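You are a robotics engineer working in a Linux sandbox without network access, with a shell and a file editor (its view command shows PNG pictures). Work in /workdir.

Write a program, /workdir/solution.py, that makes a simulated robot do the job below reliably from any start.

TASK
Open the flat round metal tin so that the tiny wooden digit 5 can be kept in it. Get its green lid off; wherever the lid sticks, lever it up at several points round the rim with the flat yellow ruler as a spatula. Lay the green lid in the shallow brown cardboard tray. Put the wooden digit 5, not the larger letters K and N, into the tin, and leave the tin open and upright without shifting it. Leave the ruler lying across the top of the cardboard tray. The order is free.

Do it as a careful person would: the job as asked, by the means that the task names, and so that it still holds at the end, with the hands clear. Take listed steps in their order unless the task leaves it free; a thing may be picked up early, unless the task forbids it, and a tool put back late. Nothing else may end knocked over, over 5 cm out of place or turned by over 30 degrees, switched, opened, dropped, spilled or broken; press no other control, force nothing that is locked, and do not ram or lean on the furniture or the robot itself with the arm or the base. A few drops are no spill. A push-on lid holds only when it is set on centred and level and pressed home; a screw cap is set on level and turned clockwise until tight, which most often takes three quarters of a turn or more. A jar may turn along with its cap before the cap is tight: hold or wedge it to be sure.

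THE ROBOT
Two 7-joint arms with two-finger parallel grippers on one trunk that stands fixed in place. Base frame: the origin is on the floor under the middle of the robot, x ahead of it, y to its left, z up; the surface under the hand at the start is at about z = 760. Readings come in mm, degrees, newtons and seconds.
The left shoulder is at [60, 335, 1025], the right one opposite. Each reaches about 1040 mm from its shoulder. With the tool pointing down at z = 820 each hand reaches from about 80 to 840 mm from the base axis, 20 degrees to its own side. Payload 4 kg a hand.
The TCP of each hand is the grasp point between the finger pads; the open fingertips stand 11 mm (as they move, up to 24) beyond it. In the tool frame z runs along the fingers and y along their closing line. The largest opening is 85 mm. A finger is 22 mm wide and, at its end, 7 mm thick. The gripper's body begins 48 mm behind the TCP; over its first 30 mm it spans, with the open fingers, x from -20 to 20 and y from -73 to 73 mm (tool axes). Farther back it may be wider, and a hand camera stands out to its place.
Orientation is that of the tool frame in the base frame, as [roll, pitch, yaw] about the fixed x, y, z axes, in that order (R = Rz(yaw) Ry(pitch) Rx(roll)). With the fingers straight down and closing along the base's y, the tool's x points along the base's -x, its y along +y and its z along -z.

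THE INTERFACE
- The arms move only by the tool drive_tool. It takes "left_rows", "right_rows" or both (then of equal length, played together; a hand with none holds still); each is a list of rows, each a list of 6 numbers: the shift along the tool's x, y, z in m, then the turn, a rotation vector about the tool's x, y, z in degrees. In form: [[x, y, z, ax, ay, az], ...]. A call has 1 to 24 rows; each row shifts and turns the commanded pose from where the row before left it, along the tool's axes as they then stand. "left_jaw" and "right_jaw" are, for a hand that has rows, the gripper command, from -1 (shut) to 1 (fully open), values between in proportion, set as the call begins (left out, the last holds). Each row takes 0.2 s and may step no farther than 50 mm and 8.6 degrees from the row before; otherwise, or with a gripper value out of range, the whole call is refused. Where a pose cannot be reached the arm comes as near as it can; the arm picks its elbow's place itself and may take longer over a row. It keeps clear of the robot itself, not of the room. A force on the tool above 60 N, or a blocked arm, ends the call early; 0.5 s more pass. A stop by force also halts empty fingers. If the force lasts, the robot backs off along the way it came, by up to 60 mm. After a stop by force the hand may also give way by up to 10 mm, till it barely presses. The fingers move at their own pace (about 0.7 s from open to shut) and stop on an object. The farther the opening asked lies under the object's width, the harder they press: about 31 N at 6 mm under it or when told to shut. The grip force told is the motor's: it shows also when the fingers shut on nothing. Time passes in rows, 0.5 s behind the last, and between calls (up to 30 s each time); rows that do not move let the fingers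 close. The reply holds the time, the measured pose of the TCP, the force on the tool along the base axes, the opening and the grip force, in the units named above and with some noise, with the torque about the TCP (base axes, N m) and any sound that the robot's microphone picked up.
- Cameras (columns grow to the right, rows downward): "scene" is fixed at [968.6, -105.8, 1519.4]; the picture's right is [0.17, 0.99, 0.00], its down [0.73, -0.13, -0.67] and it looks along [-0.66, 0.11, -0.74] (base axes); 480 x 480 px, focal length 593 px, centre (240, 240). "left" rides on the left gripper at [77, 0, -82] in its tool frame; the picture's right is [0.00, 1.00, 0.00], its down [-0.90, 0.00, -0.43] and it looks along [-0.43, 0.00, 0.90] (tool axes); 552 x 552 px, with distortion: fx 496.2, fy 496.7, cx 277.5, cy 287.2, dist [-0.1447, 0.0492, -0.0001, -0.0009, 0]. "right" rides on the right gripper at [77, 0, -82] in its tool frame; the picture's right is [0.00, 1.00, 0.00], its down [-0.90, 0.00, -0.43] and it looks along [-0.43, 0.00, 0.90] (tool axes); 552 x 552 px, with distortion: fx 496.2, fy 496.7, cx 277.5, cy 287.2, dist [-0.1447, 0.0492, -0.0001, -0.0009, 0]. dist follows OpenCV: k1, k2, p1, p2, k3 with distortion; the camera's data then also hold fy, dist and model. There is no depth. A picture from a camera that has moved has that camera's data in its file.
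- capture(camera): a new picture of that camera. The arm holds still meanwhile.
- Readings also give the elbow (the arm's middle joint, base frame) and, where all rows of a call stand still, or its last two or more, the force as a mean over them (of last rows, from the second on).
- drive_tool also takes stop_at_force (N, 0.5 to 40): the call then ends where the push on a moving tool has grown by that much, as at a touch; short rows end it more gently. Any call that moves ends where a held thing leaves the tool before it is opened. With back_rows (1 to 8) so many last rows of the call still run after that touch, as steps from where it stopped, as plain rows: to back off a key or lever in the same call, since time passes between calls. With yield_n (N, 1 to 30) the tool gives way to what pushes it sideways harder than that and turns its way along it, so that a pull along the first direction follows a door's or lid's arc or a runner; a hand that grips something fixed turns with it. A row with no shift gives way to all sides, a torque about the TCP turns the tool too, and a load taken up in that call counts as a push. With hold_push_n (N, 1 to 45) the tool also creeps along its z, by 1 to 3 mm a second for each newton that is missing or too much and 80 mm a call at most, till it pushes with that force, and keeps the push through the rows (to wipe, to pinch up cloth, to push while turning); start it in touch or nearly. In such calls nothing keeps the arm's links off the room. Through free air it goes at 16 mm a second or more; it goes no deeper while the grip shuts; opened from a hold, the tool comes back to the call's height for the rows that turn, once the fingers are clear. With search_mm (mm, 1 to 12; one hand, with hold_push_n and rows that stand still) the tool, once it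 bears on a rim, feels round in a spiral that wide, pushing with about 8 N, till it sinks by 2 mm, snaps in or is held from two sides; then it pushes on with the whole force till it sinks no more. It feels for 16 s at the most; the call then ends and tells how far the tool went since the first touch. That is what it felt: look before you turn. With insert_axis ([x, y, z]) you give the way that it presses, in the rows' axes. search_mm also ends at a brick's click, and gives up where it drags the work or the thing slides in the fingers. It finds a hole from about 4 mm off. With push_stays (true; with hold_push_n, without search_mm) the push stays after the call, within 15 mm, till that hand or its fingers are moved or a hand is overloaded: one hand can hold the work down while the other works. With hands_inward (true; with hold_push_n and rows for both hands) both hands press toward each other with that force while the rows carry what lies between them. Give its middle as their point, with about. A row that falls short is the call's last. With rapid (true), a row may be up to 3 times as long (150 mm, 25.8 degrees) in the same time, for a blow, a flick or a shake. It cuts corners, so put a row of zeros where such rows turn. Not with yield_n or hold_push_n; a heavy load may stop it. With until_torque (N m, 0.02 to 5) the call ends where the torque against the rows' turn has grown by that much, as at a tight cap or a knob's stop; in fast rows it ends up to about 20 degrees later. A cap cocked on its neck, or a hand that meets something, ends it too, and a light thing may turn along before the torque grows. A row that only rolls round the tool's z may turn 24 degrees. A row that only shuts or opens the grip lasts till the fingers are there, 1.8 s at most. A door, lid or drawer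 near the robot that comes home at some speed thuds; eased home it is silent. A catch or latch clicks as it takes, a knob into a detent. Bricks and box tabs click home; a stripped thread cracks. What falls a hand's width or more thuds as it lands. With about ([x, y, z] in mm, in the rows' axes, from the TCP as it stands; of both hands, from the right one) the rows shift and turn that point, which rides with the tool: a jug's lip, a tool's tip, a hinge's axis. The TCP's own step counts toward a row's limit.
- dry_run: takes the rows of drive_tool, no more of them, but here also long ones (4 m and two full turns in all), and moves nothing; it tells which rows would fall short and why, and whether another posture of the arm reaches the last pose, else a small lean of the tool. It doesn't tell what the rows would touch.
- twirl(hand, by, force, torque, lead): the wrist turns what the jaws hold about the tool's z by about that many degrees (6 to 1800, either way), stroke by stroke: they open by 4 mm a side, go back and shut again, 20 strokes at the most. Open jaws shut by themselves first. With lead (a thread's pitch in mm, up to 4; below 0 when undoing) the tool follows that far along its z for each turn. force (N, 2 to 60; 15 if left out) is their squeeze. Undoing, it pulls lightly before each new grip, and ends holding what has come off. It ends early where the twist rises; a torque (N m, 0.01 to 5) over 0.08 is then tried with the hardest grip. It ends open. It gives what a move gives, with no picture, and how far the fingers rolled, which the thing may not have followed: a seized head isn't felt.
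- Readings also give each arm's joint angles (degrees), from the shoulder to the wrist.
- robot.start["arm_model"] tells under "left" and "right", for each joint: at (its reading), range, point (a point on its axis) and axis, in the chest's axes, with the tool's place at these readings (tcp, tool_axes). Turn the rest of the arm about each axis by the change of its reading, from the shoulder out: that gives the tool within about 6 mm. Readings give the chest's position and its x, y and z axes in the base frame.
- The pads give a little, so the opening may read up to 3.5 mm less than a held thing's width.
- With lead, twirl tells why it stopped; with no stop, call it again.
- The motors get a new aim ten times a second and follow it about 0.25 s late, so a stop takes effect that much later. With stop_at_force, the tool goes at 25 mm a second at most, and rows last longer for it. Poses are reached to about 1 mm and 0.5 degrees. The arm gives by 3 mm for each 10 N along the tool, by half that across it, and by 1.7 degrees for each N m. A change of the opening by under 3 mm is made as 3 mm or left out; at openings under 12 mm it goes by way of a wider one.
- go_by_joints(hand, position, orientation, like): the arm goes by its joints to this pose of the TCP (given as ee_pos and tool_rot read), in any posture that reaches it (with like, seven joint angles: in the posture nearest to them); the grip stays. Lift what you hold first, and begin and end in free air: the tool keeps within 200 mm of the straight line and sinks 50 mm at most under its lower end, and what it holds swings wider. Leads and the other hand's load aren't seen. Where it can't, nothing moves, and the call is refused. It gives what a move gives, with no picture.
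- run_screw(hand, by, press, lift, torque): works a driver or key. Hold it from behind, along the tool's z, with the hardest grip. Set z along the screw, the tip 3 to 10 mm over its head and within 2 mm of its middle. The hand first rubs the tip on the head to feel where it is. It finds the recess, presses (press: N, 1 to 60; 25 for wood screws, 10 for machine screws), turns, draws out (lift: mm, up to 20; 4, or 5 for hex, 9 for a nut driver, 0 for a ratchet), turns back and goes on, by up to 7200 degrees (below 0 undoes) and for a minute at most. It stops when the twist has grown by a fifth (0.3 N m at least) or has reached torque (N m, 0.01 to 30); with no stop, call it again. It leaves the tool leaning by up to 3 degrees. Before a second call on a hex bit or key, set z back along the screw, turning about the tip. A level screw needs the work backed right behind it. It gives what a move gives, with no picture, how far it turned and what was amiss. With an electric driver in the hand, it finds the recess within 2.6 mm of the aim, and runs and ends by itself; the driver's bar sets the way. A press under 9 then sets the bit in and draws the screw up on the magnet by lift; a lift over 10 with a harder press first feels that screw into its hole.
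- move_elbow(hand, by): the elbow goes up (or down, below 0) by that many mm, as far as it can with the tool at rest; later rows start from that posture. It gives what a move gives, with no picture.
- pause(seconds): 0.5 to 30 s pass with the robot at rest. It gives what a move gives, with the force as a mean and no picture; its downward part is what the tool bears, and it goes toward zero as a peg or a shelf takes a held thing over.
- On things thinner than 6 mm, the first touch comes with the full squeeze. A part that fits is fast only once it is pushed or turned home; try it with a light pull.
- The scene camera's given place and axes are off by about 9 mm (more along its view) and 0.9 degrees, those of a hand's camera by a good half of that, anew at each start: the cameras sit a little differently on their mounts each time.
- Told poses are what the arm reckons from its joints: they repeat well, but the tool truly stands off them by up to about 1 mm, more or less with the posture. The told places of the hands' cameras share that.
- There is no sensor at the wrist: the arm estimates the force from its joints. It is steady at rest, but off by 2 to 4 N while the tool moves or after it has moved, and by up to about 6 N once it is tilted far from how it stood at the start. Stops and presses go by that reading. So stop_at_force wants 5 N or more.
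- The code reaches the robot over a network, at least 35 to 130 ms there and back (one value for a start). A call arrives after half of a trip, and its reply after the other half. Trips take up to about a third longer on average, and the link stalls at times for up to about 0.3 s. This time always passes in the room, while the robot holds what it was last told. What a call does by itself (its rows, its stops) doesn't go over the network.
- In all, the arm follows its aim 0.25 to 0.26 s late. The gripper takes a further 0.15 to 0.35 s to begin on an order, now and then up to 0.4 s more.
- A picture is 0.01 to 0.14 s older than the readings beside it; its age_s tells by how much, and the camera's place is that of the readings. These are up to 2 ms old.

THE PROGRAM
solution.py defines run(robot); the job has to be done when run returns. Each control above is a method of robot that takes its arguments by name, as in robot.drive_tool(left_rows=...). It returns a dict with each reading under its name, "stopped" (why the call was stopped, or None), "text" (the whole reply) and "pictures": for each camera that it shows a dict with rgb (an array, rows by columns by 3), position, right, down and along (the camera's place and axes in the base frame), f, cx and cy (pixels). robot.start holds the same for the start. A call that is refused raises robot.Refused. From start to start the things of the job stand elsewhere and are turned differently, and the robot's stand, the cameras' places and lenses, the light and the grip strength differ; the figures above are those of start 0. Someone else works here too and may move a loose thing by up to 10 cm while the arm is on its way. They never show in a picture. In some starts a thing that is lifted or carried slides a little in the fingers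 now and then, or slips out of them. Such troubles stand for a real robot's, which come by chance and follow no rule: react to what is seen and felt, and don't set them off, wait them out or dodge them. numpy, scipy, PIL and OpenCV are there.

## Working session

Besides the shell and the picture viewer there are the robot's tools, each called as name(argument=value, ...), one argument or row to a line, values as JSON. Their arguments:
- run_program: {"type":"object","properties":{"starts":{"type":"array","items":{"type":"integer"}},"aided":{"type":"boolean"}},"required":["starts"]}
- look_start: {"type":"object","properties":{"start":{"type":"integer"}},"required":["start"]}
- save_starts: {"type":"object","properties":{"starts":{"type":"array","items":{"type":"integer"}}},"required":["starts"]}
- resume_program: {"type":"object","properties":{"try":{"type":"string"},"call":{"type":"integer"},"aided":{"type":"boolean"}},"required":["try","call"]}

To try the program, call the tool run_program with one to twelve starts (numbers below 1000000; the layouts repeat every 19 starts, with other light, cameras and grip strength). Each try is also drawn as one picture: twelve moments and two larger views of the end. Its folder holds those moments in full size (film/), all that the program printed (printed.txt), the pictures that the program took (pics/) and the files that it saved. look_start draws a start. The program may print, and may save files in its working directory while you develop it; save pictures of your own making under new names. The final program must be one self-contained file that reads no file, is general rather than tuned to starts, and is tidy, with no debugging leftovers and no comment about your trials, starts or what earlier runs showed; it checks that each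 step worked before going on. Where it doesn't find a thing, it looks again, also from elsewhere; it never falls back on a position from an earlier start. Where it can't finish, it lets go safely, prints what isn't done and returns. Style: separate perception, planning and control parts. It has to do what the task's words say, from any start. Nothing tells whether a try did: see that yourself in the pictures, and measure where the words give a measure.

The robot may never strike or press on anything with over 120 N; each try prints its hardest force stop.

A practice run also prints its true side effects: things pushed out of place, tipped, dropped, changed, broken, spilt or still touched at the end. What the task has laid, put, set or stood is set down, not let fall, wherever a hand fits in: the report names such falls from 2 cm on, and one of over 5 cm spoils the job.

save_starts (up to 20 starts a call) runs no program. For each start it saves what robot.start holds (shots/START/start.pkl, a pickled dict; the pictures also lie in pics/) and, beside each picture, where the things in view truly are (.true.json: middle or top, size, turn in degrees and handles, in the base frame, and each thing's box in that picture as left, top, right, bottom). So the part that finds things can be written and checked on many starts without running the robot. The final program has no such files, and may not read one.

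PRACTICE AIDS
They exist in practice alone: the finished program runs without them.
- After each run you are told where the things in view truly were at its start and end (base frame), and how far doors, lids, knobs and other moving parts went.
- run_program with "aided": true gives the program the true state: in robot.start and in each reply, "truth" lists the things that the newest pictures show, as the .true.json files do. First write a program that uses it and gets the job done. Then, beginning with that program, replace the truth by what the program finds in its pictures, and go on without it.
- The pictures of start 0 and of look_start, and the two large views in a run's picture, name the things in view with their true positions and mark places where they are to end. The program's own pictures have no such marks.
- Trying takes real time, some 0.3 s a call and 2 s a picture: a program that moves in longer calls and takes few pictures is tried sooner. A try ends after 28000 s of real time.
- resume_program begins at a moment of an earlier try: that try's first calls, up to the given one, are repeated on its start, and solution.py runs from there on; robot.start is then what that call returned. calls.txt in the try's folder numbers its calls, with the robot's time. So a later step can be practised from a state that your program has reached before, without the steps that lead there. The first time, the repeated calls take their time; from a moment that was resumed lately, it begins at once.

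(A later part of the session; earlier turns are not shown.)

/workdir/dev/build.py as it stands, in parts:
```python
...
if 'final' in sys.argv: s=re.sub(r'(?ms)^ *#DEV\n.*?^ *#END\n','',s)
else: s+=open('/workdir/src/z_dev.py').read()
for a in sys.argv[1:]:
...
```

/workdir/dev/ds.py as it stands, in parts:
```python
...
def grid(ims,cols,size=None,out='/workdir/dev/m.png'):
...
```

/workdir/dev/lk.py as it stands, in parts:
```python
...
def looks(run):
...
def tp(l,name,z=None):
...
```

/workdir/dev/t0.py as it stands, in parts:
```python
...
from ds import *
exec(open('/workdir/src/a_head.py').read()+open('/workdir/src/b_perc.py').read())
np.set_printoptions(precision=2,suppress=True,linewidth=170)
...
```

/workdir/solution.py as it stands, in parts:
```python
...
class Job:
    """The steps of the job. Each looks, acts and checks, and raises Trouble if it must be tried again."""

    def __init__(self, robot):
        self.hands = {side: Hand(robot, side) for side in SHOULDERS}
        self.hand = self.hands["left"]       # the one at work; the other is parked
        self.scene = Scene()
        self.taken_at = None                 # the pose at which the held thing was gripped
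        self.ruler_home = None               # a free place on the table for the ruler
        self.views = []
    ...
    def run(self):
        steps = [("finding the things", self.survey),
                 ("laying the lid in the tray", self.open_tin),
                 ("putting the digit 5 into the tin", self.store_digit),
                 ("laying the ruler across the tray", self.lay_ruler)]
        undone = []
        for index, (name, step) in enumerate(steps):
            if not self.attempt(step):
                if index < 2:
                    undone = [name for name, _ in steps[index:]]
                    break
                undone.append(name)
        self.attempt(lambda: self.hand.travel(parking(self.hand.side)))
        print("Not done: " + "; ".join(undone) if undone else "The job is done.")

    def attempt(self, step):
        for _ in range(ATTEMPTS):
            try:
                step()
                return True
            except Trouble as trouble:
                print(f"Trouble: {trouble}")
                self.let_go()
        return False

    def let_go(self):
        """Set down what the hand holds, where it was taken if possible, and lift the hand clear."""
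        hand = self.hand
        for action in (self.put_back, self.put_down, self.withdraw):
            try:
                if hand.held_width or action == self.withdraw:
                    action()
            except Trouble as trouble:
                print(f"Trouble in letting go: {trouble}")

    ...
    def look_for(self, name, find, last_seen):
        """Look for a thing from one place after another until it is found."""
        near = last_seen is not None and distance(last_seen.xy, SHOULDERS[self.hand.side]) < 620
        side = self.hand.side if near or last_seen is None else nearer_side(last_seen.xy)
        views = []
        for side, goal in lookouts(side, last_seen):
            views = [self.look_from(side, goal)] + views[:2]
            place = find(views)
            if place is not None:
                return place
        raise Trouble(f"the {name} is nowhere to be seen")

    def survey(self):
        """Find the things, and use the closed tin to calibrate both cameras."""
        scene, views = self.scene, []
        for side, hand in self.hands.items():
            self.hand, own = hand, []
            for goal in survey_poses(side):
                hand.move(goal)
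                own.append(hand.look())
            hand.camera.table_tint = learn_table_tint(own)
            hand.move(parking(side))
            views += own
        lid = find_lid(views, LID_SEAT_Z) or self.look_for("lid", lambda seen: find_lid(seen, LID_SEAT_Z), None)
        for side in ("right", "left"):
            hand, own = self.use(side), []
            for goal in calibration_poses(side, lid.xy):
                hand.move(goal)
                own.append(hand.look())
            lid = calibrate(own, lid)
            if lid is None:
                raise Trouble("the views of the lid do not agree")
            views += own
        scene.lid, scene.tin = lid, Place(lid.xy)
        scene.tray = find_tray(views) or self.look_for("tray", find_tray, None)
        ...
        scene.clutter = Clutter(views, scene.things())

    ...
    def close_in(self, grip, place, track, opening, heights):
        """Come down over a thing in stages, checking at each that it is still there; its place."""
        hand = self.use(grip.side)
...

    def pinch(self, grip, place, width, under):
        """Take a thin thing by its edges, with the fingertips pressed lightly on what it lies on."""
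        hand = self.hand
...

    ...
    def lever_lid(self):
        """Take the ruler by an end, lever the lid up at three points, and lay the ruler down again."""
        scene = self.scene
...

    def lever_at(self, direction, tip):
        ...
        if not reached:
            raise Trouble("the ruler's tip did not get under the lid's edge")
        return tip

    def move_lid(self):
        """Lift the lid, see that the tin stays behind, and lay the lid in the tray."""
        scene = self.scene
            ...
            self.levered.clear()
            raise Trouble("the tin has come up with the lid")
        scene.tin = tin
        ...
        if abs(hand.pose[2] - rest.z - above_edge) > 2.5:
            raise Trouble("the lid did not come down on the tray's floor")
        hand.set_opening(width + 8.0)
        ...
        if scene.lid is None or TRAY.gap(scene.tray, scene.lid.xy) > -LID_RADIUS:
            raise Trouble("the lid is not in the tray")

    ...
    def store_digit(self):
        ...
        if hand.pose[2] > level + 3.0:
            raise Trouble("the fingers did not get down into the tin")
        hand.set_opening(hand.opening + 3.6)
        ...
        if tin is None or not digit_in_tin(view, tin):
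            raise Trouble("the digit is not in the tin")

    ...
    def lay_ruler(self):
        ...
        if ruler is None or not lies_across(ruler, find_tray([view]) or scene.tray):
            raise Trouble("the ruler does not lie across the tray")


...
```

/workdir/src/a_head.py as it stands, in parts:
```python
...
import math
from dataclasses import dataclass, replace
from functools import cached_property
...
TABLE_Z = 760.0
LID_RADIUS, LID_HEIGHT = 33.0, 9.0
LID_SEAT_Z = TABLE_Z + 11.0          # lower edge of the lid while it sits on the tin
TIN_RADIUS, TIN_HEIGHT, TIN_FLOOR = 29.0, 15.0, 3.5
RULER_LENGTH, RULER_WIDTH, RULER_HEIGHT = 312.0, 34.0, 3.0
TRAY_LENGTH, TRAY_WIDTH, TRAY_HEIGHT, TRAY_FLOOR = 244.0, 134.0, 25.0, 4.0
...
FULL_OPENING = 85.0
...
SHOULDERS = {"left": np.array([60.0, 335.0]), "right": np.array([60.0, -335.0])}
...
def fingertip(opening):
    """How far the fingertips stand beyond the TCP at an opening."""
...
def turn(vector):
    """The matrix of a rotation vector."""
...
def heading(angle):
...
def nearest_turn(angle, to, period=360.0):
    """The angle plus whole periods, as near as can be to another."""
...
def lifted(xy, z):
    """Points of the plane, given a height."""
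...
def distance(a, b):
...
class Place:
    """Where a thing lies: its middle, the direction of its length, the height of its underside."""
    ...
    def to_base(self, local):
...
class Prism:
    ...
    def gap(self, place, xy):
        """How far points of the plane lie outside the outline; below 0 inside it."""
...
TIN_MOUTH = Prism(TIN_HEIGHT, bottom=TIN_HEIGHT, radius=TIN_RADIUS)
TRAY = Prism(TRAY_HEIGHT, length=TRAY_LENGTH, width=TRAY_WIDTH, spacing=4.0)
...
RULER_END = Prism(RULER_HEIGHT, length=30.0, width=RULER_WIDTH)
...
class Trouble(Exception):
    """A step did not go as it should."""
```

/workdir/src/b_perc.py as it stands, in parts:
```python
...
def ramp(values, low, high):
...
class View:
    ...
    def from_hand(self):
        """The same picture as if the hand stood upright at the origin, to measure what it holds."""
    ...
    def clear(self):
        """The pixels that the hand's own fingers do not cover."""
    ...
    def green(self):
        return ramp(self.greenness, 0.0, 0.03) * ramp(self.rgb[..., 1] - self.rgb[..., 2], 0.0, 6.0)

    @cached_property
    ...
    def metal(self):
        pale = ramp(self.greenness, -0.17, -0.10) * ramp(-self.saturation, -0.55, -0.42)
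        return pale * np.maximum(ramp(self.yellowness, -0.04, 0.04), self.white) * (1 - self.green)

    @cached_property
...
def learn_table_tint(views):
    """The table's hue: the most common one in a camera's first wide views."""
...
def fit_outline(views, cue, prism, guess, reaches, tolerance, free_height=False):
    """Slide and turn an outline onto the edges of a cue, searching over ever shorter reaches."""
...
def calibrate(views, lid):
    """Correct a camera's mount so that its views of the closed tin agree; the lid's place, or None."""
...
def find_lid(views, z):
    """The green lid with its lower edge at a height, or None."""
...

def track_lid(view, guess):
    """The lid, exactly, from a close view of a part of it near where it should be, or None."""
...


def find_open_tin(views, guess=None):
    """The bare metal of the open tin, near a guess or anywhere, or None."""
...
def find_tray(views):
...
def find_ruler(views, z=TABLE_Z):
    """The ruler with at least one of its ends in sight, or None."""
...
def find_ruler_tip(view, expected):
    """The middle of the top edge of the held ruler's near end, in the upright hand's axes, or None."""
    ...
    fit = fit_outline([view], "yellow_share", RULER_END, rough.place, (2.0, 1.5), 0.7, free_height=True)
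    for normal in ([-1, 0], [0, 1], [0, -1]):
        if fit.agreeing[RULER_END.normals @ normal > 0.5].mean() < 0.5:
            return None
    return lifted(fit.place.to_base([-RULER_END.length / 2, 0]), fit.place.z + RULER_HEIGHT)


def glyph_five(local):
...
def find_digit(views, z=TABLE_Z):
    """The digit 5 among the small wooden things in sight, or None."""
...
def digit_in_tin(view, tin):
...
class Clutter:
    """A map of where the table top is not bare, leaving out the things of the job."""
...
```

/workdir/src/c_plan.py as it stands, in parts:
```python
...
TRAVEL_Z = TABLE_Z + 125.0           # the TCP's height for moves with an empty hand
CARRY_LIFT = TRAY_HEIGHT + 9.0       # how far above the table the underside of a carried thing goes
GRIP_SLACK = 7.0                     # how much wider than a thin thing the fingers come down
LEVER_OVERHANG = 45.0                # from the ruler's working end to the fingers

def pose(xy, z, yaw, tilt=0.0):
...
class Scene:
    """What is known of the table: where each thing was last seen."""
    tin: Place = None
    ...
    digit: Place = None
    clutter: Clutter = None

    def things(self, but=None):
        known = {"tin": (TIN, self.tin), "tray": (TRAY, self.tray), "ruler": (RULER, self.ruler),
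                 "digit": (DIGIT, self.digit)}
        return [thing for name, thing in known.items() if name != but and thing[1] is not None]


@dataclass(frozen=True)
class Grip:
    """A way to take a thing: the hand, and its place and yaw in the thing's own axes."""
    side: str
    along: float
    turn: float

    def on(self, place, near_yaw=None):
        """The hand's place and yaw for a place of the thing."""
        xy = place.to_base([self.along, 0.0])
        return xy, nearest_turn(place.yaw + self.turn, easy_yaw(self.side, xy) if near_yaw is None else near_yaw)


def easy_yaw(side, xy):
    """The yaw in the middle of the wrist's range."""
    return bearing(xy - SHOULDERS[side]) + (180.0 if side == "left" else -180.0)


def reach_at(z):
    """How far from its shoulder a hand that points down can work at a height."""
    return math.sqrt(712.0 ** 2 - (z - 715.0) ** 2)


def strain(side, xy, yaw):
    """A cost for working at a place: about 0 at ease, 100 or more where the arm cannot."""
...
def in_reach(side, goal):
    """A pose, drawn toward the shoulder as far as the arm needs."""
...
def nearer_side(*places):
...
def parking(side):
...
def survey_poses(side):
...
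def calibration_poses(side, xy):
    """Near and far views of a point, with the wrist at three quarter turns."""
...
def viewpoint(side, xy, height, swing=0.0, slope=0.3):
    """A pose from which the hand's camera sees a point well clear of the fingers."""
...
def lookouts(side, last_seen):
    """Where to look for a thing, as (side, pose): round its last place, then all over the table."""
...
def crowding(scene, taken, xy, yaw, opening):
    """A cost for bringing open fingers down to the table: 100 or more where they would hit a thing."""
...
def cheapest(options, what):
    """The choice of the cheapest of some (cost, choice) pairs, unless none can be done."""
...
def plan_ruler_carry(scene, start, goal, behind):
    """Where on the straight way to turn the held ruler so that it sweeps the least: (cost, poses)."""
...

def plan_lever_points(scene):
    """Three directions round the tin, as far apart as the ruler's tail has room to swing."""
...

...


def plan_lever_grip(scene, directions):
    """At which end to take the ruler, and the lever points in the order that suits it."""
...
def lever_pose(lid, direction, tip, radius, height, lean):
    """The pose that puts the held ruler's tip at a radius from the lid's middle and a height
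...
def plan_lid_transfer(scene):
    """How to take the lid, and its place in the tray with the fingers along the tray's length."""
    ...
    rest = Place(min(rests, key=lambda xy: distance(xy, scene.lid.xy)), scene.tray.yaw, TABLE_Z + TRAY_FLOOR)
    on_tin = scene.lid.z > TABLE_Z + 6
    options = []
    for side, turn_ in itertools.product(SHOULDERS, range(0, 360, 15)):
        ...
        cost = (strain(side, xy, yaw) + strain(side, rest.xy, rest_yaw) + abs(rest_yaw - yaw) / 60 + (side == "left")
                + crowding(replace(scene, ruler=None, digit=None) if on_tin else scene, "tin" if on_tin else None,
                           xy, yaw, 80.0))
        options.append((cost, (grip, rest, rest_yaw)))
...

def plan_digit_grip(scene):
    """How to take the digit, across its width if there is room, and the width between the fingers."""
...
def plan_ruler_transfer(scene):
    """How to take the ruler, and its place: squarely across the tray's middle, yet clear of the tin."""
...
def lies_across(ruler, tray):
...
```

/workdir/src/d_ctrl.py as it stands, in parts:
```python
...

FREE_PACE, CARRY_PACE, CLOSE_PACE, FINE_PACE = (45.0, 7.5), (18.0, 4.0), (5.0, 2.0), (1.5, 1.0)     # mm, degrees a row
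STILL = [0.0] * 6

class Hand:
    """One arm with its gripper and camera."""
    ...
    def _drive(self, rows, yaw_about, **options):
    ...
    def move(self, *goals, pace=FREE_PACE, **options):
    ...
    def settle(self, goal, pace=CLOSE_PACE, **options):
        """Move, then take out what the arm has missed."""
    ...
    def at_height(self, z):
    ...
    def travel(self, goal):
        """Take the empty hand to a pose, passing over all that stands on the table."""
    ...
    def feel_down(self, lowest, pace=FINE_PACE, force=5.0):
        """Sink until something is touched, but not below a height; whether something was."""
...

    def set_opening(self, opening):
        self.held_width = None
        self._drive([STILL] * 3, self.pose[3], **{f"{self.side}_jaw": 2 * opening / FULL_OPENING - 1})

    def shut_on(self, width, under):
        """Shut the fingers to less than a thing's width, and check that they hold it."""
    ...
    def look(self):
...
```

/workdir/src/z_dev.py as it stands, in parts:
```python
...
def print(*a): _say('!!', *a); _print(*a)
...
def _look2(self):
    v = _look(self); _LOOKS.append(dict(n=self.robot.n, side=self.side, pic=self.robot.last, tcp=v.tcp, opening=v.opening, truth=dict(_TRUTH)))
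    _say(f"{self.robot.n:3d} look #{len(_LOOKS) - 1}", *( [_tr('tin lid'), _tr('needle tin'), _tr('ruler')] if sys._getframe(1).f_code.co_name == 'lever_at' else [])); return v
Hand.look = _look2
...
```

View /workdir/dev/m.png

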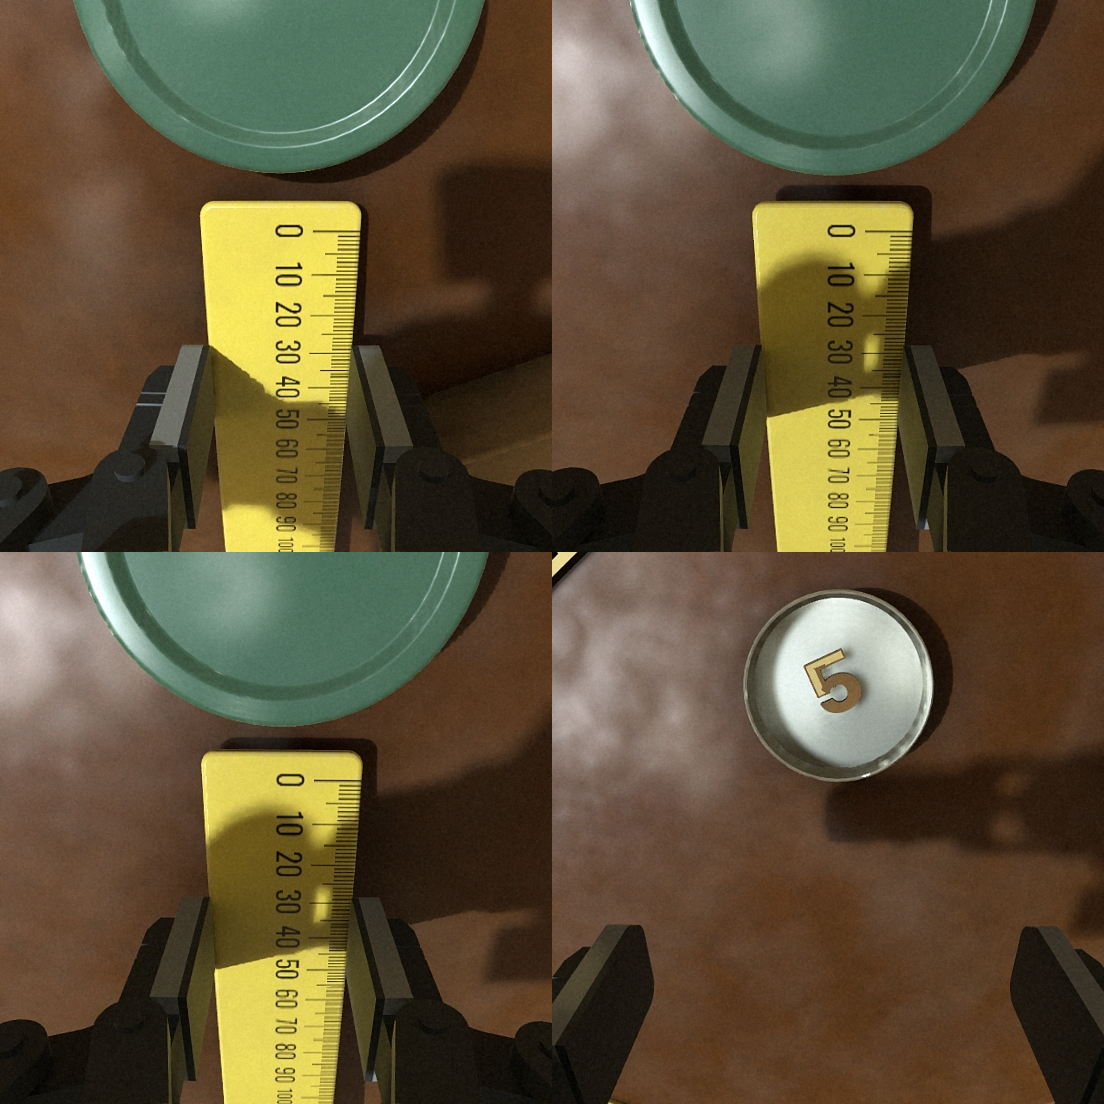

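```bash
cd /workdir && python3 - <<'E'
exec(open('/workdir/dev/lk.py').read())
L=looks('011')
for i in (21,23,27,31,35,37):
    view=L[i]['view'].from_hand(); expected=np.array([-45,0,-20.3])
    guess = Place(expected[:2] + [RULER_END.length / 2, 0], 0.0, expected[2] - RULER_HEIGHT)
    rough = fit_outline([view], "yellow", RULER_END, guess, (14, 8, 4), 0.7, free_height=True)
    fit = fit_outline([view], "yellow_share", RULER_END, rough.place, (2.0, 1.5), 0.7, free_height=True)
    for f in (rough,fit):
        print(i,f.place,[(f.agreeing[RULER_END.normals @ n > 0.5].mean().round(2),f.in_sight[RULER_END.normals @ n > 0.5].mean().round(2)) for n in ([-1, 0], [0, 1], [0, -1])])
v=L[45]['view']
f=fit_outline([v], "metal", TIN_MOUTH, tp(L[45],'needle tin'), (10, 6, 4, 4), 1.5); print(f.place,f.agreeing.mean(),f.in_sight.mean())
c=lambda a:np.clip(a,0,1)*255
grid([c(L[23]['view'].yellow),c(L[23]['view'].yellow_share),c(v.metal),c(v.tinted),L[41]['rgb'],c(L[41]['view'].metal)],3)
E
```

```text
21 Place(xy=array([-29.95,  -0.13]), yaw=np.float64(0.12090449272802553), z=np.float64(-23.291842408059082)) [(np.float64(1.0), np.float64(1.0)), (np.float64(1.0), np.float64(1.0)), (np.float64(1.0), np.float64(1.0))]
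21 Place(xy=array([-29.29,  -0.09]), yaw=np.float64(0.26946181327498353), z=np.float64(-24.802256116965548)) [(np.float64(1.0), np.float64(1.0)), (np.float64(0.93), np.float64(1.0)), (np.float64(1.0), np.float64(1.0))]
23 Place(xy=array([-29.56,  -0.1 ]), yaw=np.float64(0.19309964996992918), z=np.float64(-24.270136195089094)) [(np.float64(1.0), np.float64(1.0)), (np.float64(1.0), np.float64(1.0)), (np.float64(1.0), np.float64(1.0))]
23 Place(xy=array([-29.16,  -0.07]), yaw=np.float64(0.3755328202803245), z=np.float64(-24.714614582773084)) [(np.float64(0.14), np.float64(1.0)), (np.float64(0.86), np.float64(1.0)), (np.float64(1.0), np.float64(1.0))]
27 Place(xy=array([-29.66,   0.06]), yaw=np.float64(-0.028643347169733914), z=np.float64(-24.690300610956374)) [(np.float64(1.0), np.float64(1.0)), (np.float64(1.0), np.float64(1.0)), (np.float64(1.0), np.float64(1.0))]
27 Place(xy=array([-29.26,   0.09]), yaw=np.float64(0.05287749295824049), z=np.float64(-25.20276928676018)) [(np.float64(0.43), np.float64(1.0)), (np.float64(0.71), np.float64(1.0)), (np.float64(0.93), np.float64(1.0))]
31 Place(xy=array([-29.84,   0.03]), yaw=np.float64(-0.12077641733546604), z=np.float64(-24.258549692086568)) [(np.float64(1.0), np.float64(1.0)), (np.float64(1.0), np.float64(1.0)), (np.float64(1.0), np.float64(1.0))]
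31 Place(xy=array([-29.43,   0.06]), yaw=np.float64(0.17851321773211526), z=np.float64(-24.739641641573378)) [(np.float64(0.36), np.float64(1.0)), (np.float64(0.79), np.float64(1.0)), (np.float64(1.0), np.float64(1.0))]
35 Place(xy=array([-30.02,   0.05]), yaw=np.float64(-0.15248353630211167), z=np.float64(-24.357352502520097)) [(np.float64(1.0), np.float64(1.0)), (np.float64(1.0), np.float64(1.0)), (np.float64(1.0), np.float64(1.0))]
35 Place(xy=array([-29.56,   0.1 ]), yaw=np.float64(0.14740326080092542), z=np.float64(-24.910404131313573)) [(np.float64(0.5), np.float64(1.0)), (np.float64(0.79), np.float64(1.0)), (np.float64(1.0), np.float64(1.0))]
37 Place(xy=array([-29.61,   0.09]), yaw=np.float64(0.007365379918711518), z=np.float64(-25.637101448483076)) [(np.float64(1.0), np.float64(1.0)), (np.float64(1.0), np.float64(1.0)), (np.float64(1.0), np.float64(1.0))]
37 Place(xy=array([-29.99,   0.12]), yaw=np.float64(-0.16986386764293382), z=np.float64(-24.824051370276646)) [(np.float64(0.86), np.float64(1.0)), (np.float64(0.86), np.float64(1.0)), (np.float64(1.0), np.float64(1.0))]
Place(xy=array([519.52,  49.75]), yaw=np.float64(90.0), z=np.float64(760.0000197055278)) 1.0 1.0
```

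View /workdir/dev/m.png

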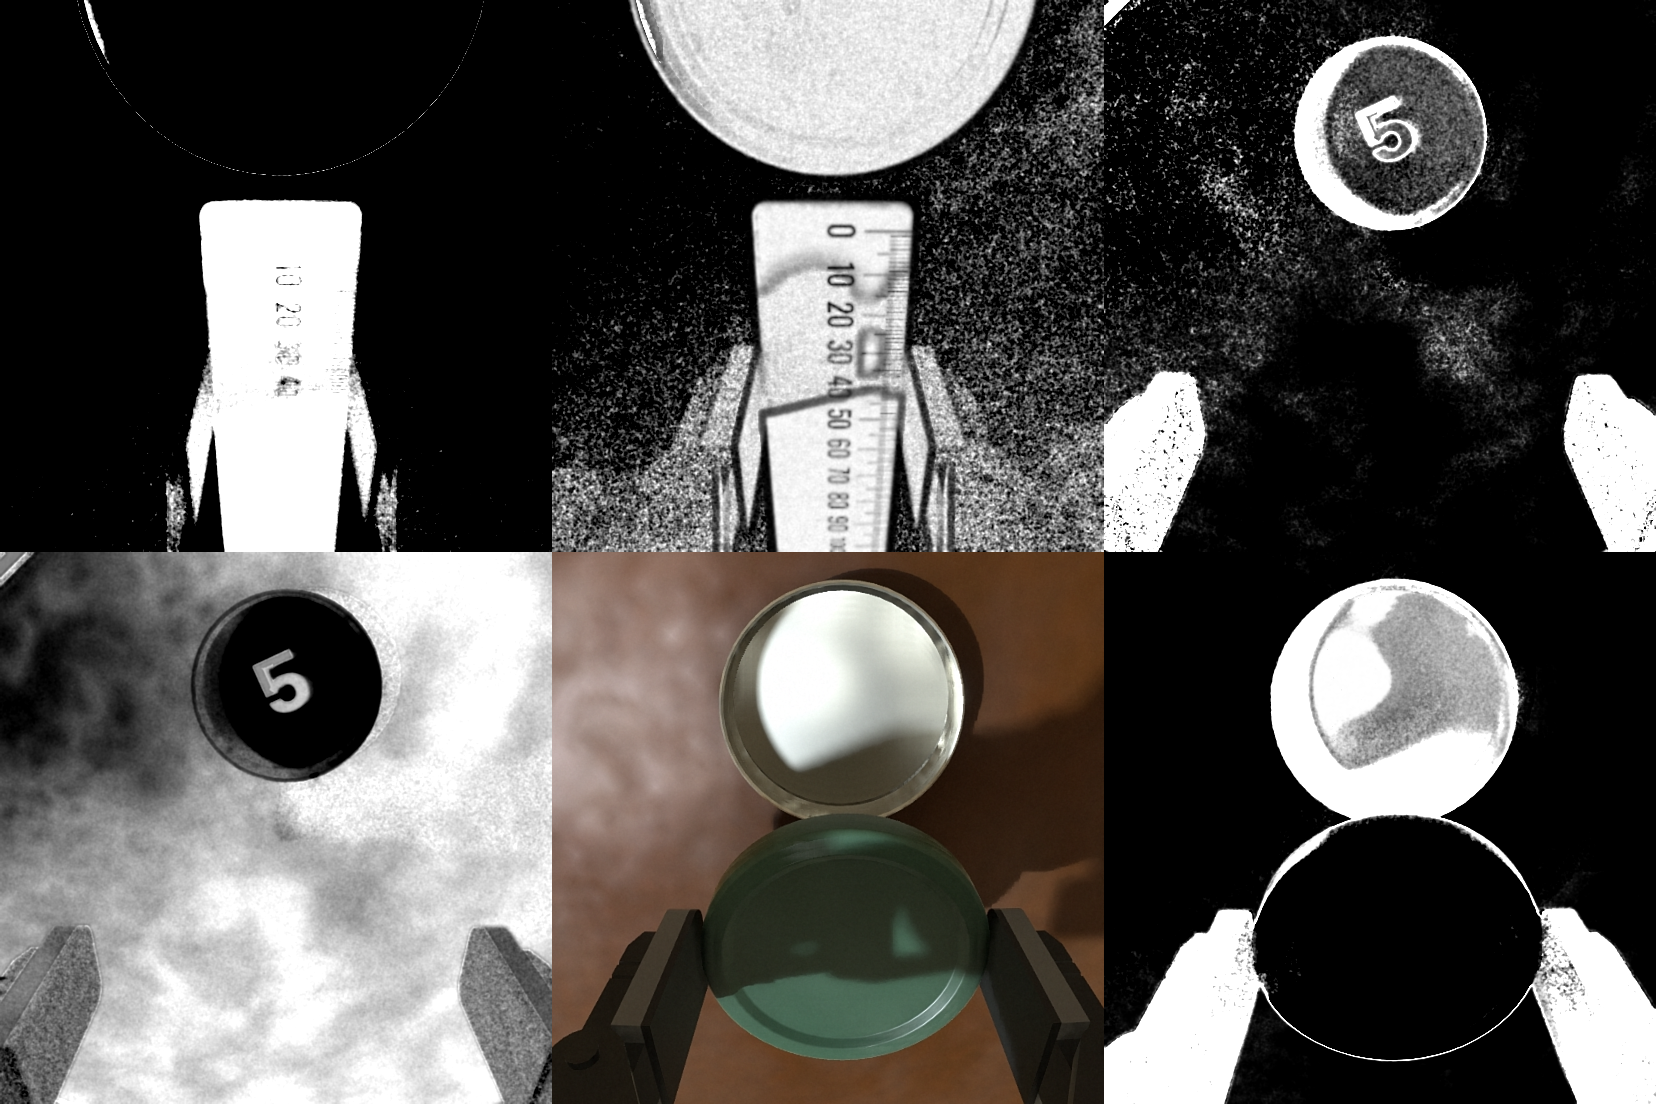

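```bash
cd /workdir && python3 - <<'E'
import re
def sub(f,a,b,n=1):
    s=open(f).read(); assert s.count(a)>=1,(f,a); open(f,'w').write(s.replace(a,b) if n==0 else s.replace(a,b,n))
p='src/b_perc.py'
sub(p,'''        return ramp(self.greenness, 0.0, 0.03) * ramp(self.rgb[..., 1] - self.rgb[..., 2], 0.0, 6.0)
''','''        bright = ramp(self.rgb[..., 1], 70.0, 150.0)
        return ramp(self.greenness - 0.04 * bright, 0.0, 0.03) * ramp(self.rgb[..., 1] - self.rgb[..., 2], 0.0, 6.0)
''')
sub(p,'''        return pale * np.maximum(ramp(self.yellowness, -0.04, 0.04), self.white) * (1 - self.green)
''','''        grey = np.maximum(ramp(self.greenness, -0.035, -0.015), self.white)
        return pale * np.maximum(ramp(self.yellowness, -0.04, 0.04), grey) * (1 - self.green)
''')
sub(p,'''    fit = fit_outline([view], "yellow_share", RULER_END, rough.place, (2.0, 1.5), 0.7, free_height=True)
    for normal in ([-1, 0], [0, 1], [0, -1]):
        if fit.agreeing[RULER_END.normals @ normal > 0.5].mean() < 0.5:
            return None
    return lifted(fit.place.to_base([-RULER_END.length / 2, 0]), fit.place.z + RULER_HEIGHT)
''','''    for normal in ([-1, 0], [0, 1], [0, -1]):
        if rough.agreeing[RULER_END.normals @ normal > 0.5].mean() < 0.5:
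            return None
    end = fit_outline([view], "yellow_share", RULER_END, rough.place, (2.5, 2.5), 0.7, free_height=True).place
    return lifted(end.to_base([-RULER_END.length / 2, 0]), end.z + RULER_HEIGHT)
''')
sub('src/a_head.py','from dataclasses import dataclass, replace','from dataclasses import dataclass, field, replace')
p='src/c_plan.py'
sub(p,'''    """What is known of the table: where each thing was last seen."""''','''    """What is known of the table: where each thing was last, and which must be looked for again."""''')
sub(p,'''    clutter: Clutter = None

''','''    clutter: Clutter = None
    unsure: set = field(default_factory=set)

''')
sub(p,'''        return [thing for name, thing in known.items() if name != but and thing[1] is not None]
''','''        return [thing for name, thing in known.items() if name != but and thing[1] is not None]

    def floor_at(self, xy):
        """The height at which a small thing comes to lie at a point."""
        return TABLE_Z + TRAY_FLOOR * (TRAY.gap(self.tray, xy) < 0)

    def lid_level(self, xy):
        return LID_SEAT_Z if distance(xy, self.tin.xy) < TIN_RADIUS else self.floor_at(xy)

    @property
    def tin_shut(self):
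        return self.lid.z > TABLE_Z + TRAY_FLOOR + 2

    @property
    def lid_in_tray(self):
        return TRAY.gap(self.tray, self.lid.xy) < 3 - LID_RADIUS
''')
sub(p,'''        return xy, nearest_turn(place.yaw + self.turn, easy_yaw(self.side, xy) if near_yaw is None else near_yaw)
''','''        return xy, nearest_turn(place.yaw + self.turn, easy_yaw(self.side, xy) if near_yaw is None else near_yaw)

    def under(self, hand_pose):
        """The place on the table under the thing, for a pose of the hand that holds it."""
        yaw = hand_pose[3] - self.turn
        return Place(hand_pose[:2] - self.along * heading(yaw), yaw)

    @property
    def behind(self):
        """How far the thing's middle lies from the fingers, on the side away from the camera."""
        return -self.along * math.cos(math.radians(self.turn))
''')
sub(p,'''def plan_lever_points(scene):''','''def plan_put_back(scene, name, grip, home, hand_pose):
    """The hand's place and yaw that lay a held thing at its home, either way round."""
    options = []
    for flip in (0, 180):
        xy, yaw = grip.on(replace(home, yaw=home.yaw + flip))
        cost = strain(grip.side, xy, yaw) + abs(yaw - hand_pose[3]) / 100
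        if name == "ruler":
            cost += (crowding(scene, name, xy, yaw, RULER_WIDTH + GRIP_SLACK)
                     + plan_ruler_carry(scene, hand_pose, pose(xy, 0.0, yaw), grip.behind)[0])
        options.append((cost, (xy, yaw)))
    return cheapest(options, f"to put the {name} back")


def plan_lever_points(scene):''')
sub(p,'''    on_tin = scene.lid.z > TABLE_Z + 6
    options = []''','''    near = replace(scene, tin=None, ruler=None, digit=None) if scene.tin_shut else scene
    options = []''')
sub(p,'''                + crowding(replace(scene, ruler=None, digit=None) if on_tin else scene, "tin" if on_tin else None,
                           xy, yaw, 80.0))''','''                + crowding(near, "lid", xy, yaw, LID_OPENING))''')
sub(p,'''LEVER_OVERHANG = 45.0 ''','''LID_OPENING = 80.0
LEVER_OVERHANG = 45.0 ''')
E
cat > src/e_job.py <<'E'


# ======================================================================================
# The job
# ======================================================================================

ATTEMPTS = 6


class Job:
    """The steps of the job. Each looks, acts and checks, and raises Trouble if it must be tried again."""

    def __init__(self, robot):
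        self.hands = {side: Hand(robot, side) for side in SHOULDERS}
        self.hand = self.hands["left"]       # the one at work; the other keeps out of the way
        self.scene = Scene()
        self.load = None                     # the name of the thing in the hand, and the grip on it
        self.homes = {}                      # for each thing taken, where it can be put back
        self.levered = []                    # the directions at which the lid has been levered up

    # ---- running the steps

    def run(self):
        opened = self.attempt(self.survey) and self.attempt(self.open_tin)
        results = {"laying the lid in the tray": opened,
                   "putting the digit 5 into the tin": opened and self.attempt(self.store_digit),
                   "laying the ruler across the tray": self.scene.clutter and self.attempt(self.lay_ruler),
                   "taking the hands clear": self.attempt(self.park)}
        undone = [name for name, done in results.items() if not done]
        print("Not done: " + "; ".join(undone) + "." if undone else "The job is done.")

    def attempt(self, step):
        """Try a step until it works, with the hand emptied safely after each failure; whether it did."""
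        for _ in range(ATTEMPTS):
            try:
                step()
                return True
            except Exception as trouble:
                #DEV
                if not isinstance(trouble, Trouble): print(traceback.format_exc())
                #END
                print(f"Trouble: {trouble}")
                self.let_go()
        return False

    def let_go(self):
        """Set down what the hand holds, at its home if possible, and lift the hand clear."""
        for action in (self.put_back, self.put_down, self.withdraw):
            try:
                if self.hand.held_width or action == self.withdraw:
                    action()
            except Trouble as trouble:
                print(f"Trouble in letting go: {trouble}")

    def park(self):
        self.hand.travel(parking(self.hand.side))

    def use(self, side):
        if side != self.hand.side:
            self.park()
            self.hand = self.hands[side]
        return self.hand

    # ---- looking

    def look_from(self, side, goal):
        hand = self.use(side)
        hand.travel(goal)
        if hand.opening < FULL_OPENING - 5:
            hand.set_opening(FULL_OPENING)
        return hand.look()

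    def side_for(self, xy):
        """The hand to look at a point with: the one at work, unless it is too far off."""
        return self.hand.side if distance(xy, SHOULDERS[self.hand.side]) < 620 else nearer_side(xy)

    def look_for(self, name, find, last_seen=None):
        """Look for a thing from one place after another until it is found."""
        views = []
        for side, goal in lookouts(last_seen and self.side_for(last_seen.xy), last_seen):
            views = [self.look_from(side, goal)] + views[:2]
            place = find(views)
            if place is not None:
                return place
        raise Trouble(f"the {name} is nowhere to be seen")

    def locate(self, *names):
        """Look again for those of some things that may have moved."""
        scene = self.scene
        finders = {"tin": lambda views: find_open_tin(views[:1]), "tray": find_tray, "ruler": find_ruler,
                   "lid": lambda views: find_loose_lid(views[0], scene.lid_level),
                   "digit": lambda views: find_digit(views[:1])}
        for name in names:
            if name in scene.unsure:
                setattr(scene, name, self.look_for(name, finders[name], getattr(scene, name)))
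                scene.unsure.discard(name)

    def survey(self):
        """Find the things, and use the closed tin to calibrate both cameras."""
        scene, views = self.scene, []
        for side in ("left", "right"):
            own = [self.look_from(side, goal) for goal in survey_poses(side)]
            self.hand.camera.table_tint = learn_table_tint(own)
            views += own
        lid = find_lid(views, LID_SEAT_Z) or self.look_for("lid", lambda seen: find_lid(seen, LID_SEAT_Z))
        for side in ("right", "left"):
            hand, own = self.use(side), []
            for goal in calibration_poses(side, lid.xy):
                hand.move(goal)
                own.append(hand.look())
            lid = calibrate(own, lid)
            if lid is None:
                raise Trouble("the views of the lid do not agree")
            views += own
        scene.lid, scene.tin = lid, Place(lid.xy)
        scene.tray = find_tray(views) or self.look_for("tray", find_tray)
        scene.ruler = find_ruler(views) or self.look_for("ruler", find_ruler)
        scene.digit = find_digit(views[:4]) or find_digit(views[4:])
        scene.unsure = set() if scene.digit else {"digit"}
        scene.clutter = Clutter(views, scene.things())

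    # ---- taking things and putting them down

    def close_in(self, name, grip, track, opening, heights):
        """Come down over a thing in stages, checking at each that it is still there; its place."""
        hand, place = self.use(grip.side), getattr(self.scene, name)
        self.scene.unsure.add(name)
        xy, yaw = grip.on(place)
        hand.travel(in_reach(grip.side, pose(xy, heights[0], yaw)))
        hand.set_opening(opening)
        for z in heights:
            if z < heights[0]:
                hand.move(pose(xy, z + 25.0, yaw))
                hand.move(pose(xy, z, yaw), pace=CLOSE_PACE, stop_at_force=10.0)
            place = track(hand.look(), place)
            if place is None:
                raise Trouble(f"the {name} is not where it was")
            xy, yaw = grip.on(place, yaw)
        setattr(self.scene, name, place)
        self.homes.setdefault(name, place)
        return place

    def pinch(self, name, grip, width, under):
        """Take a thin thing by its edges, with the fingertips pressed lightly on what it lies on."""
        hand, place = self.hand, getattr(self.scene, name)
        xy, yaw = grip.on(place, hand.pose[3])
        level = place.z + fingertip(hand.opening)
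        hand.settle(pose(xy, level + 5.0, yaw))
        if not hand.feel_down(level - 3.5, pace=TOUCH_PACE) or hand.pose[2] > level + 2.0:
            raise Trouble(f"the fingertips did not come down beside the {name}")
        hand.move(hand.at_height(hand.pose[2] + fingertip(width) - fingertip(hand.opening) - 1.0))
        hand.shut_on(width, under)
        self.load = name, grip
        hand.move(hand.at_height(place.z + fingertip(width) + 4.0), pace=FINE_PACE)
        hand.move(hand.at_height(carry_height(width)), pace=CLOSE_PACE)

    def take_ruler(self, grip):
        self.close_in("ruler", grip, track_ruler, RULER_WIDTH + GRIP_SLACK, (TRAVEL_Z, TABLE_Z + 36.0))
        self.pinch("ruler", grip, RULER_WIDTH, 7.0)

    def carry(self, xy, yaw):
        """Take the held thing to above a place, low over the table."""
        (name, grip), hand = self.load, self.hand
        goal = pose(xy, carry_height(hand.held_width), yaw)
        hand.move(pose(hand.pose, goal[2], hand.pose[3]), pace=(8.0, 2.0))
        way = plan_ruler_carry(self.scene, hand.pose, goal, grip.behind)[1] if name == "ruler" else [goal]
        hand.move(*way, pace=CARRY_PACE)

    def put_back(self):
        name, grip = self.load
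        home = self.homes[name]
        xy, yaw = plan_put_back(self.scene, name, grip, home, self.hand.pose)
        self.carry(xy, yaw)
        self.hand.settle(pose(xy, home.z + fingertip(self.hand.held_width) + 8.0, yaw), stop_at_force=8.0)
        self.put_down()

    def put_down(self):
        hand = self.hand
        hand.feel_down(TABLE_Z + fingertip(hand.held_width) - 1.0, force=6.0)
        hand.set_opening(hand.opening + 6.0)

    def withdraw(self):
        """Note where the load was left, and lift the empty hand."""
        hand = self.hand
        if self.load:
            (name, grip), self.load = self.load, None
            setattr(self.scene, name, grip.under(hand.pose))
        if hand.squeeze > 4:
            hand.set_opening(hand.opening + 4.0)
        if hand.pose[2] < TRAVEL_Z - 50:
            hand.move(hand.at_height(hand.pose[2] + 12.0), pace=(3.0, 1.0))
            hand.move(hand.at_height(TRAVEL_Z - 40), pace=CARRY_PACE)

    # ---- the lid

    def open_tin(self):
        scene = self.scene
        self.locate("tray", "lid")
        if scene.tin_shut and len(self.levered) < 3:
            scene.tin = Place(scene.lid.xy)
            self.lever_lid()
        if not scene.lid_in_tray:
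            self.move_lid()

    def lever_lid(self):
        """Take the ruler by an end, lever the lid up at three points, and lay the ruler down again."""
        scene = self.scene
        self.locate("ruler")
        grip, directions = plan_lever_grip(scene, plan_lever_points(scene))
        directions = [direction for direction in directions if direction not in self.levered] or directions
        self.take_ruler(grip)
        hand = self.hand
        tip = np.array([grip.behind - RULER_LENGTH / 2, 0.0, RULER_HEIGHT - fingertip(RULER_WIDTH)])
        self.carry(scene.tin.xy + heading(directions[0]) * (45.0 - tip[0]), directions[0])
        tip = self.sight_lever(tip)
        for direction in directions:
            arc = np.linspace(hand.pose[3], direction, 8)
            hand.move(*[lever_pose(scene.lid, step, tip, 48.0, 15.0, 8.0) for step in arc], pace=(8.0, 4.0))
            hand.settle(lever_pose(scene.lid, direction, tip, 42.0, 8.0, 8.0))
            tip = self.sight_lever(tip)
            self.prise(direction, tip)
            self.levered.append(direction)
        self.load = "ruler", replace(grip, along=math.copysign(RULER_LENGTH / 2 + tip[0], grip.along))
        self.put_back()
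        self.withdraw()
        scene.unsure.discard("ruler")

    def sight_lever(self, tip):
        """See that the lid is still there, and where the ruler's tip now is in the hand."""
        view = self.hand.look()
        lid, tip = track_lid(view, self.scene.lid), find_ruler_tip(view, tip)
        if lid is None:
            self.scene.unsure.add("lid")
            raise Trouble("the lid is not where it was")
        if tip is None or abs(tip[2] + fingertip(RULER_WIDTH) - RULER_HEIGHT) > 6:
            raise Trouble("the ruler has slid in the fingers")
        self.scene.lid = lid
        return tip

    def prise(self, direction, tip):
        """Slip the ruler's tip under the lid's edge, lift that edge, let it down and draw the tip out."""
        hand, lid = self.hand, self.scene.lid
        under = lever_pose(lid, direction, tip, TIN_RADIUS + 1.4, 7.5, 8.0)
        hand.settle(lever_pose(lid, direction, tip, 36.0, 7.5, 8.0))
        hand.move(under, pace=FINE_PACE)
        reached = np.dot(hand.pose[:2] - under[:2], heading(direction)) < 1.5
        hand.move(lever_pose(lid, direction, tip, TIN_RADIUS + 1.4, 14.0, 5.0), pace=FINE_PACE)
        #DEV
        hand.look()
        #END
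        hand.move(under, lever_pose(lid, direction, tip, 44.0, 7.5, 8.0), pace=(2.0, 1.0))
        if not reached:
            raise Trouble("the ruler's tip did not get under the lid's edge")

    def move_lid(self):
        """Lift the lid, see that the tin stays behind, and lay the lid in the tray."""
        scene, width, was_shut = self.scene, 2 * LID_RADIUS, self.scene.tin_shut
        grip, rest, rest_yaw = plan_lid_transfer(scene)
        lid = self.close_in("lid", grip, track_lid, LID_OPENING, (TRAVEL_Z - 20.0, scene.lid.z + 32.0))
        hand, (xy, yaw) = self.hand, grip.on(lid, self.hand.pose[3])
        above_edge = fingertip(width) + 1.0
        hand.settle(pose(xy, lid.z + above_edge + 10.0, yaw))
        hand.settle(pose(xy, lid.z + above_edge, yaw), stop_at_force=8.0)
        hand.shut_on(width, 6.0)
        self.load = "lid", grip
        hand.move(hand.at_height(hand.pose[2] + 8.0), pace=FINE_PACE)
        if was_shut:
            self.carry(xy + 48.0 * heading(yaw), yaw)
            tin = find_open_tin([hand.look()], scene.tin)
            if tin is None:
                self.levered.clear()
                raise Trouble("the tin has come up with the lid")
            scene.tin = tin
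        self.carry(rest.xy, rest_yaw)
        scene.unsure.add("tray")
        if not hand.set_down(rest.z + above_edge, 2.5):
            raise Trouble("the lid did not come down on the tray's floor")
        hand.set_opening(width + 8.0)
        self.withdraw()
        self.locate("tray", "lid")
        if not scene.lid_in_tray:
            raise Trouble("the lid is not in the tray")

    # ---- the digit

    def digit_is_stored(self):
        """Look into the tin, from several sides if need be."""
        scene = self.scene
        for swing in (0.0, 70.0, -70.0):
            side = self.side_for(scene.tin.xy)
            view = self.look_from(side, viewpoint(side, scene.tin.xy, 90.0, swing, slope=0.15))
            tin = find_open_tin([view], scene.tin)
            if tin is not None and digit_in_tin(view, tin):
                return True
        return False

    def store_digit(self):
        scene = self.scene
        if "digit" in self.homes and self.digit_is_stored():
            return
        self.locate("tin", "digit")
        grip, width = plan_digit_grip(scene)
        self.close_in("digit", grip, track_digit, width + GRIP_SLACK, (TRAVEL_Z - 30.0, TABLE_Z + 36.0))
        self.pinch("digit", grip, width, 4.0)
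        hand = self.hand
        self.carry(scene.tin.xy, hand.pose[3])
        level = TABLE_Z + TIN_FLOOR + fingertip(width)
        scene.unsure.add("tin")
        hand.settle(pose(scene.tin.xy, level + TIN_HEIGHT, hand.pose[3]))
        hand.feel_down(level - 2.5, force=6.0)
        if hand.pose[2] > level + 8.0:
            raise Trouble("the fingers did not get down into the tin")
        hand.set_opening(hand.opening + 3.6)
        self.withdraw()
        if not self.digit_is_stored():
            raise Trouble("the digit is not in the tin")

    # ---- the ruler's last place

    def lay_ruler(self):
        scene = self.scene
        self.locate("tray", "ruler")
        if lies_across(scene.ruler, scene.tray):
            return
        grip, rest = plan_ruler_transfer(scene)
        self.take_ruler(grip)
        self.carry(*grip.on(rest, self.hand.pose[3]))
        scene.unsure.add("tray")
        if not self.hand.set_down(rest.z + fingertip(RULER_WIDTH), 4.0):
            raise Trouble("the ruler did not come down on the tray's walls")
        self.hand.set_opening(RULER_WIDTH + GRIP_SLACK)
        self.withdraw()
        view = self.look_from(self.hand.side, viewpoint(self.hand.side, rest.xy, 230.0, slope=0.4))
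        ruler = find_ruler([view], rest.z)
        if ruler is None or not lies_across(ruler, find_tray([view]) or scene.tray):
            raise Trouble("the ruler does not lie across the tray")


def run(robot):
    Job(robot).run()
E
python3 - <<'E'
def sub(f,a,b,n=1):
    s=open(f).read(); assert s.count(a)>=1,(f,a); open(f,'w').write(s.replace(a,b) if n==0 else s.replace(a,b,n))
p='/workdir/src/d_ctrl.py'
sub(p,'''FREE_PACE, CARRY_PACE, CLOSE_PACE, FINE_PACE = (45.0, 7.5), (18.0, 4.0), (5.0, 2.0), (1.5, 1.0)     # mm, degrees a row
''','''# A pace is the most that one row may shift and turn.
FREE_PACE, CARRY_PACE, CLOSE_PACE = (45.0, 7.5), (18.0, 4.0), (5.0, 2.0)
FINE_PACE, TOUCH_PACE = (1.5, 1.0), (1.0, 1.0)
''')
sub(p,'''    def set_opening(self, opening):
        self.held_width = None
        self._drive([STILL] * 3, self.pose[3], **{f"{self.side}_jaw": 2 * opening / FULL_OPENING - 1})
''','''    def set_down(self, level, tolerance):
        """Lower the load until it touches; whether it did so at the height expected."""
        touched = (self.feel_down(level + 5.0, pace=CLOSE_PACE, force=6.0)
                   or self.feel_down(level - tolerance - 1.0, pace=TOUCH_PACE, force=5.0))
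        return touched and abs(self.pose[2] - level) < tolerance

    def set_opening(self, opening):
        self.held_width = None
        self._drive([STILL] * 3, self.pose[3], **{f"{self.side}_jaw": min(2 * opening / FULL_OPENING - 1, 1.0)})
''')
p='/workdir/src/c_plan.py'
sub(p,'''def easy_yaw(side, xy):''','''def carry_height(width):
    return TABLE_Z + CARRY_LIFT + fingertip(width)


def easy_yaw(side, xy):''')
sub(p,'''CARRY_LIFT = TRAY_HEIGHT + 9.0       # how far above the table the underside of a carried thing goes''','''CARRY_LIFT = TRAY_HEIGHT + 10.0      # how far above the table the underside of a carried thing goes''')
p='/workdir/src/b_perc.py'
sub(p,'''def track_lid(view, guess):''','''def find_loose_lid(view, level_at):
    """The lid wherever it lies, given the height at which it would lie at any point, or None."""
    rough = find_lid([view], TABLE_Z + TRAY_FLOOR)
    return rough and find_lid([view], level_at(rough.xy))


def track_lid(view, guess):''')
p='/workdir/src/z_dev.py'
sub(p,"== 'lever_at'","== 'prise'")
E
python3 dev/build.py && python3 - <<'E'
exec(open('/workdir/dev/lk.py').read())
L=looks('011')
for i in (21,23,27,31,35,37): print(i,find_ruler_tip(L[i]['view'],np.array([-45,0,-20.3])))
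for i in (41,45):
    t=find_open_tin([L[i]['view']],tp(L[i],'needle tin')); print(t, find_open_tin([L[i]['view']]), digit_in_tin(L[i]['view'],t),digit_in_tin.info)
for i in range(46,62): print(i,find_open_tin([L[i]['view']]))
E
```

```text
built 1349 lines
21 [-44.26  -0.18 -21.9 ]
23 [-44.07  -0.19 -21.75]
27 [-44.2    0.06 -22.19]
31 [-44.39   0.   -21.75]
35 [-44.52   0.04 -21.95]
37 [-44.94   0.16 -21.93]
Place(xy=array([521.16,  50.34]), yaw=np.float64(90.0), z=np.float64(760.0000184010629)) Place(xy=array([521.16,  50.34]), yaw=np.float64(1.3595379622126442e-21), z=np.float64(760.0000185453631)) False 0.48
Place(xy=array([519.55,  49.78]), yaw=np.float64(90.0), z=np.float64(760.000017642261)) Place(xy=array([519.55,  49.78]), yaw=np.float64(4.308399095280565e-22), z=np.float64(760.0000174863636)) True 0.89
46 Place(xy=array([521.18,  50.06]), yaw=np.float64(-1.0482336142073518e-21), z=np.float64(760.000014178573))
47 Place(xy=array([520.93,  50.1 ]), yaw=np.float64(-1.4923080271454691e-22), z=np.float64(760.0000145689014))
48 Place(xy=array([519.85,  50.36]), yaw=np.float64(9.4440944128005e-23), z=np.float64(760.0000143178834))
49 None
50 None
51 Place(xy=array([520.06,  49.67]), yaw=np.float64(9.266889379474402e-22), z=np.float64(760.0000100290522))
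52 Place(xy=array([520.72,  49.8 ]), yaw=np.float64(3.9412228171117747e-22), z=np.float64(760.0000139769767))
53 None
54 None
55 None
56 None
57 Place(xy=array([518.56,  50.19]), yaw=np.float64(3.070214859362924e-21), z=np.float64(760.0000017709067))
58 Place(xy=array([519.62,  49.76]), yaw=np.float64(-2.6850807140053314e-22), z=np.float64(760.0000147947133))
59 Place(xy=array([521.07,  50.67]), yaw=np.float64(-7.249395196421602e-22), z=np.float64(760.0000151968263))
60 None
61 None
```

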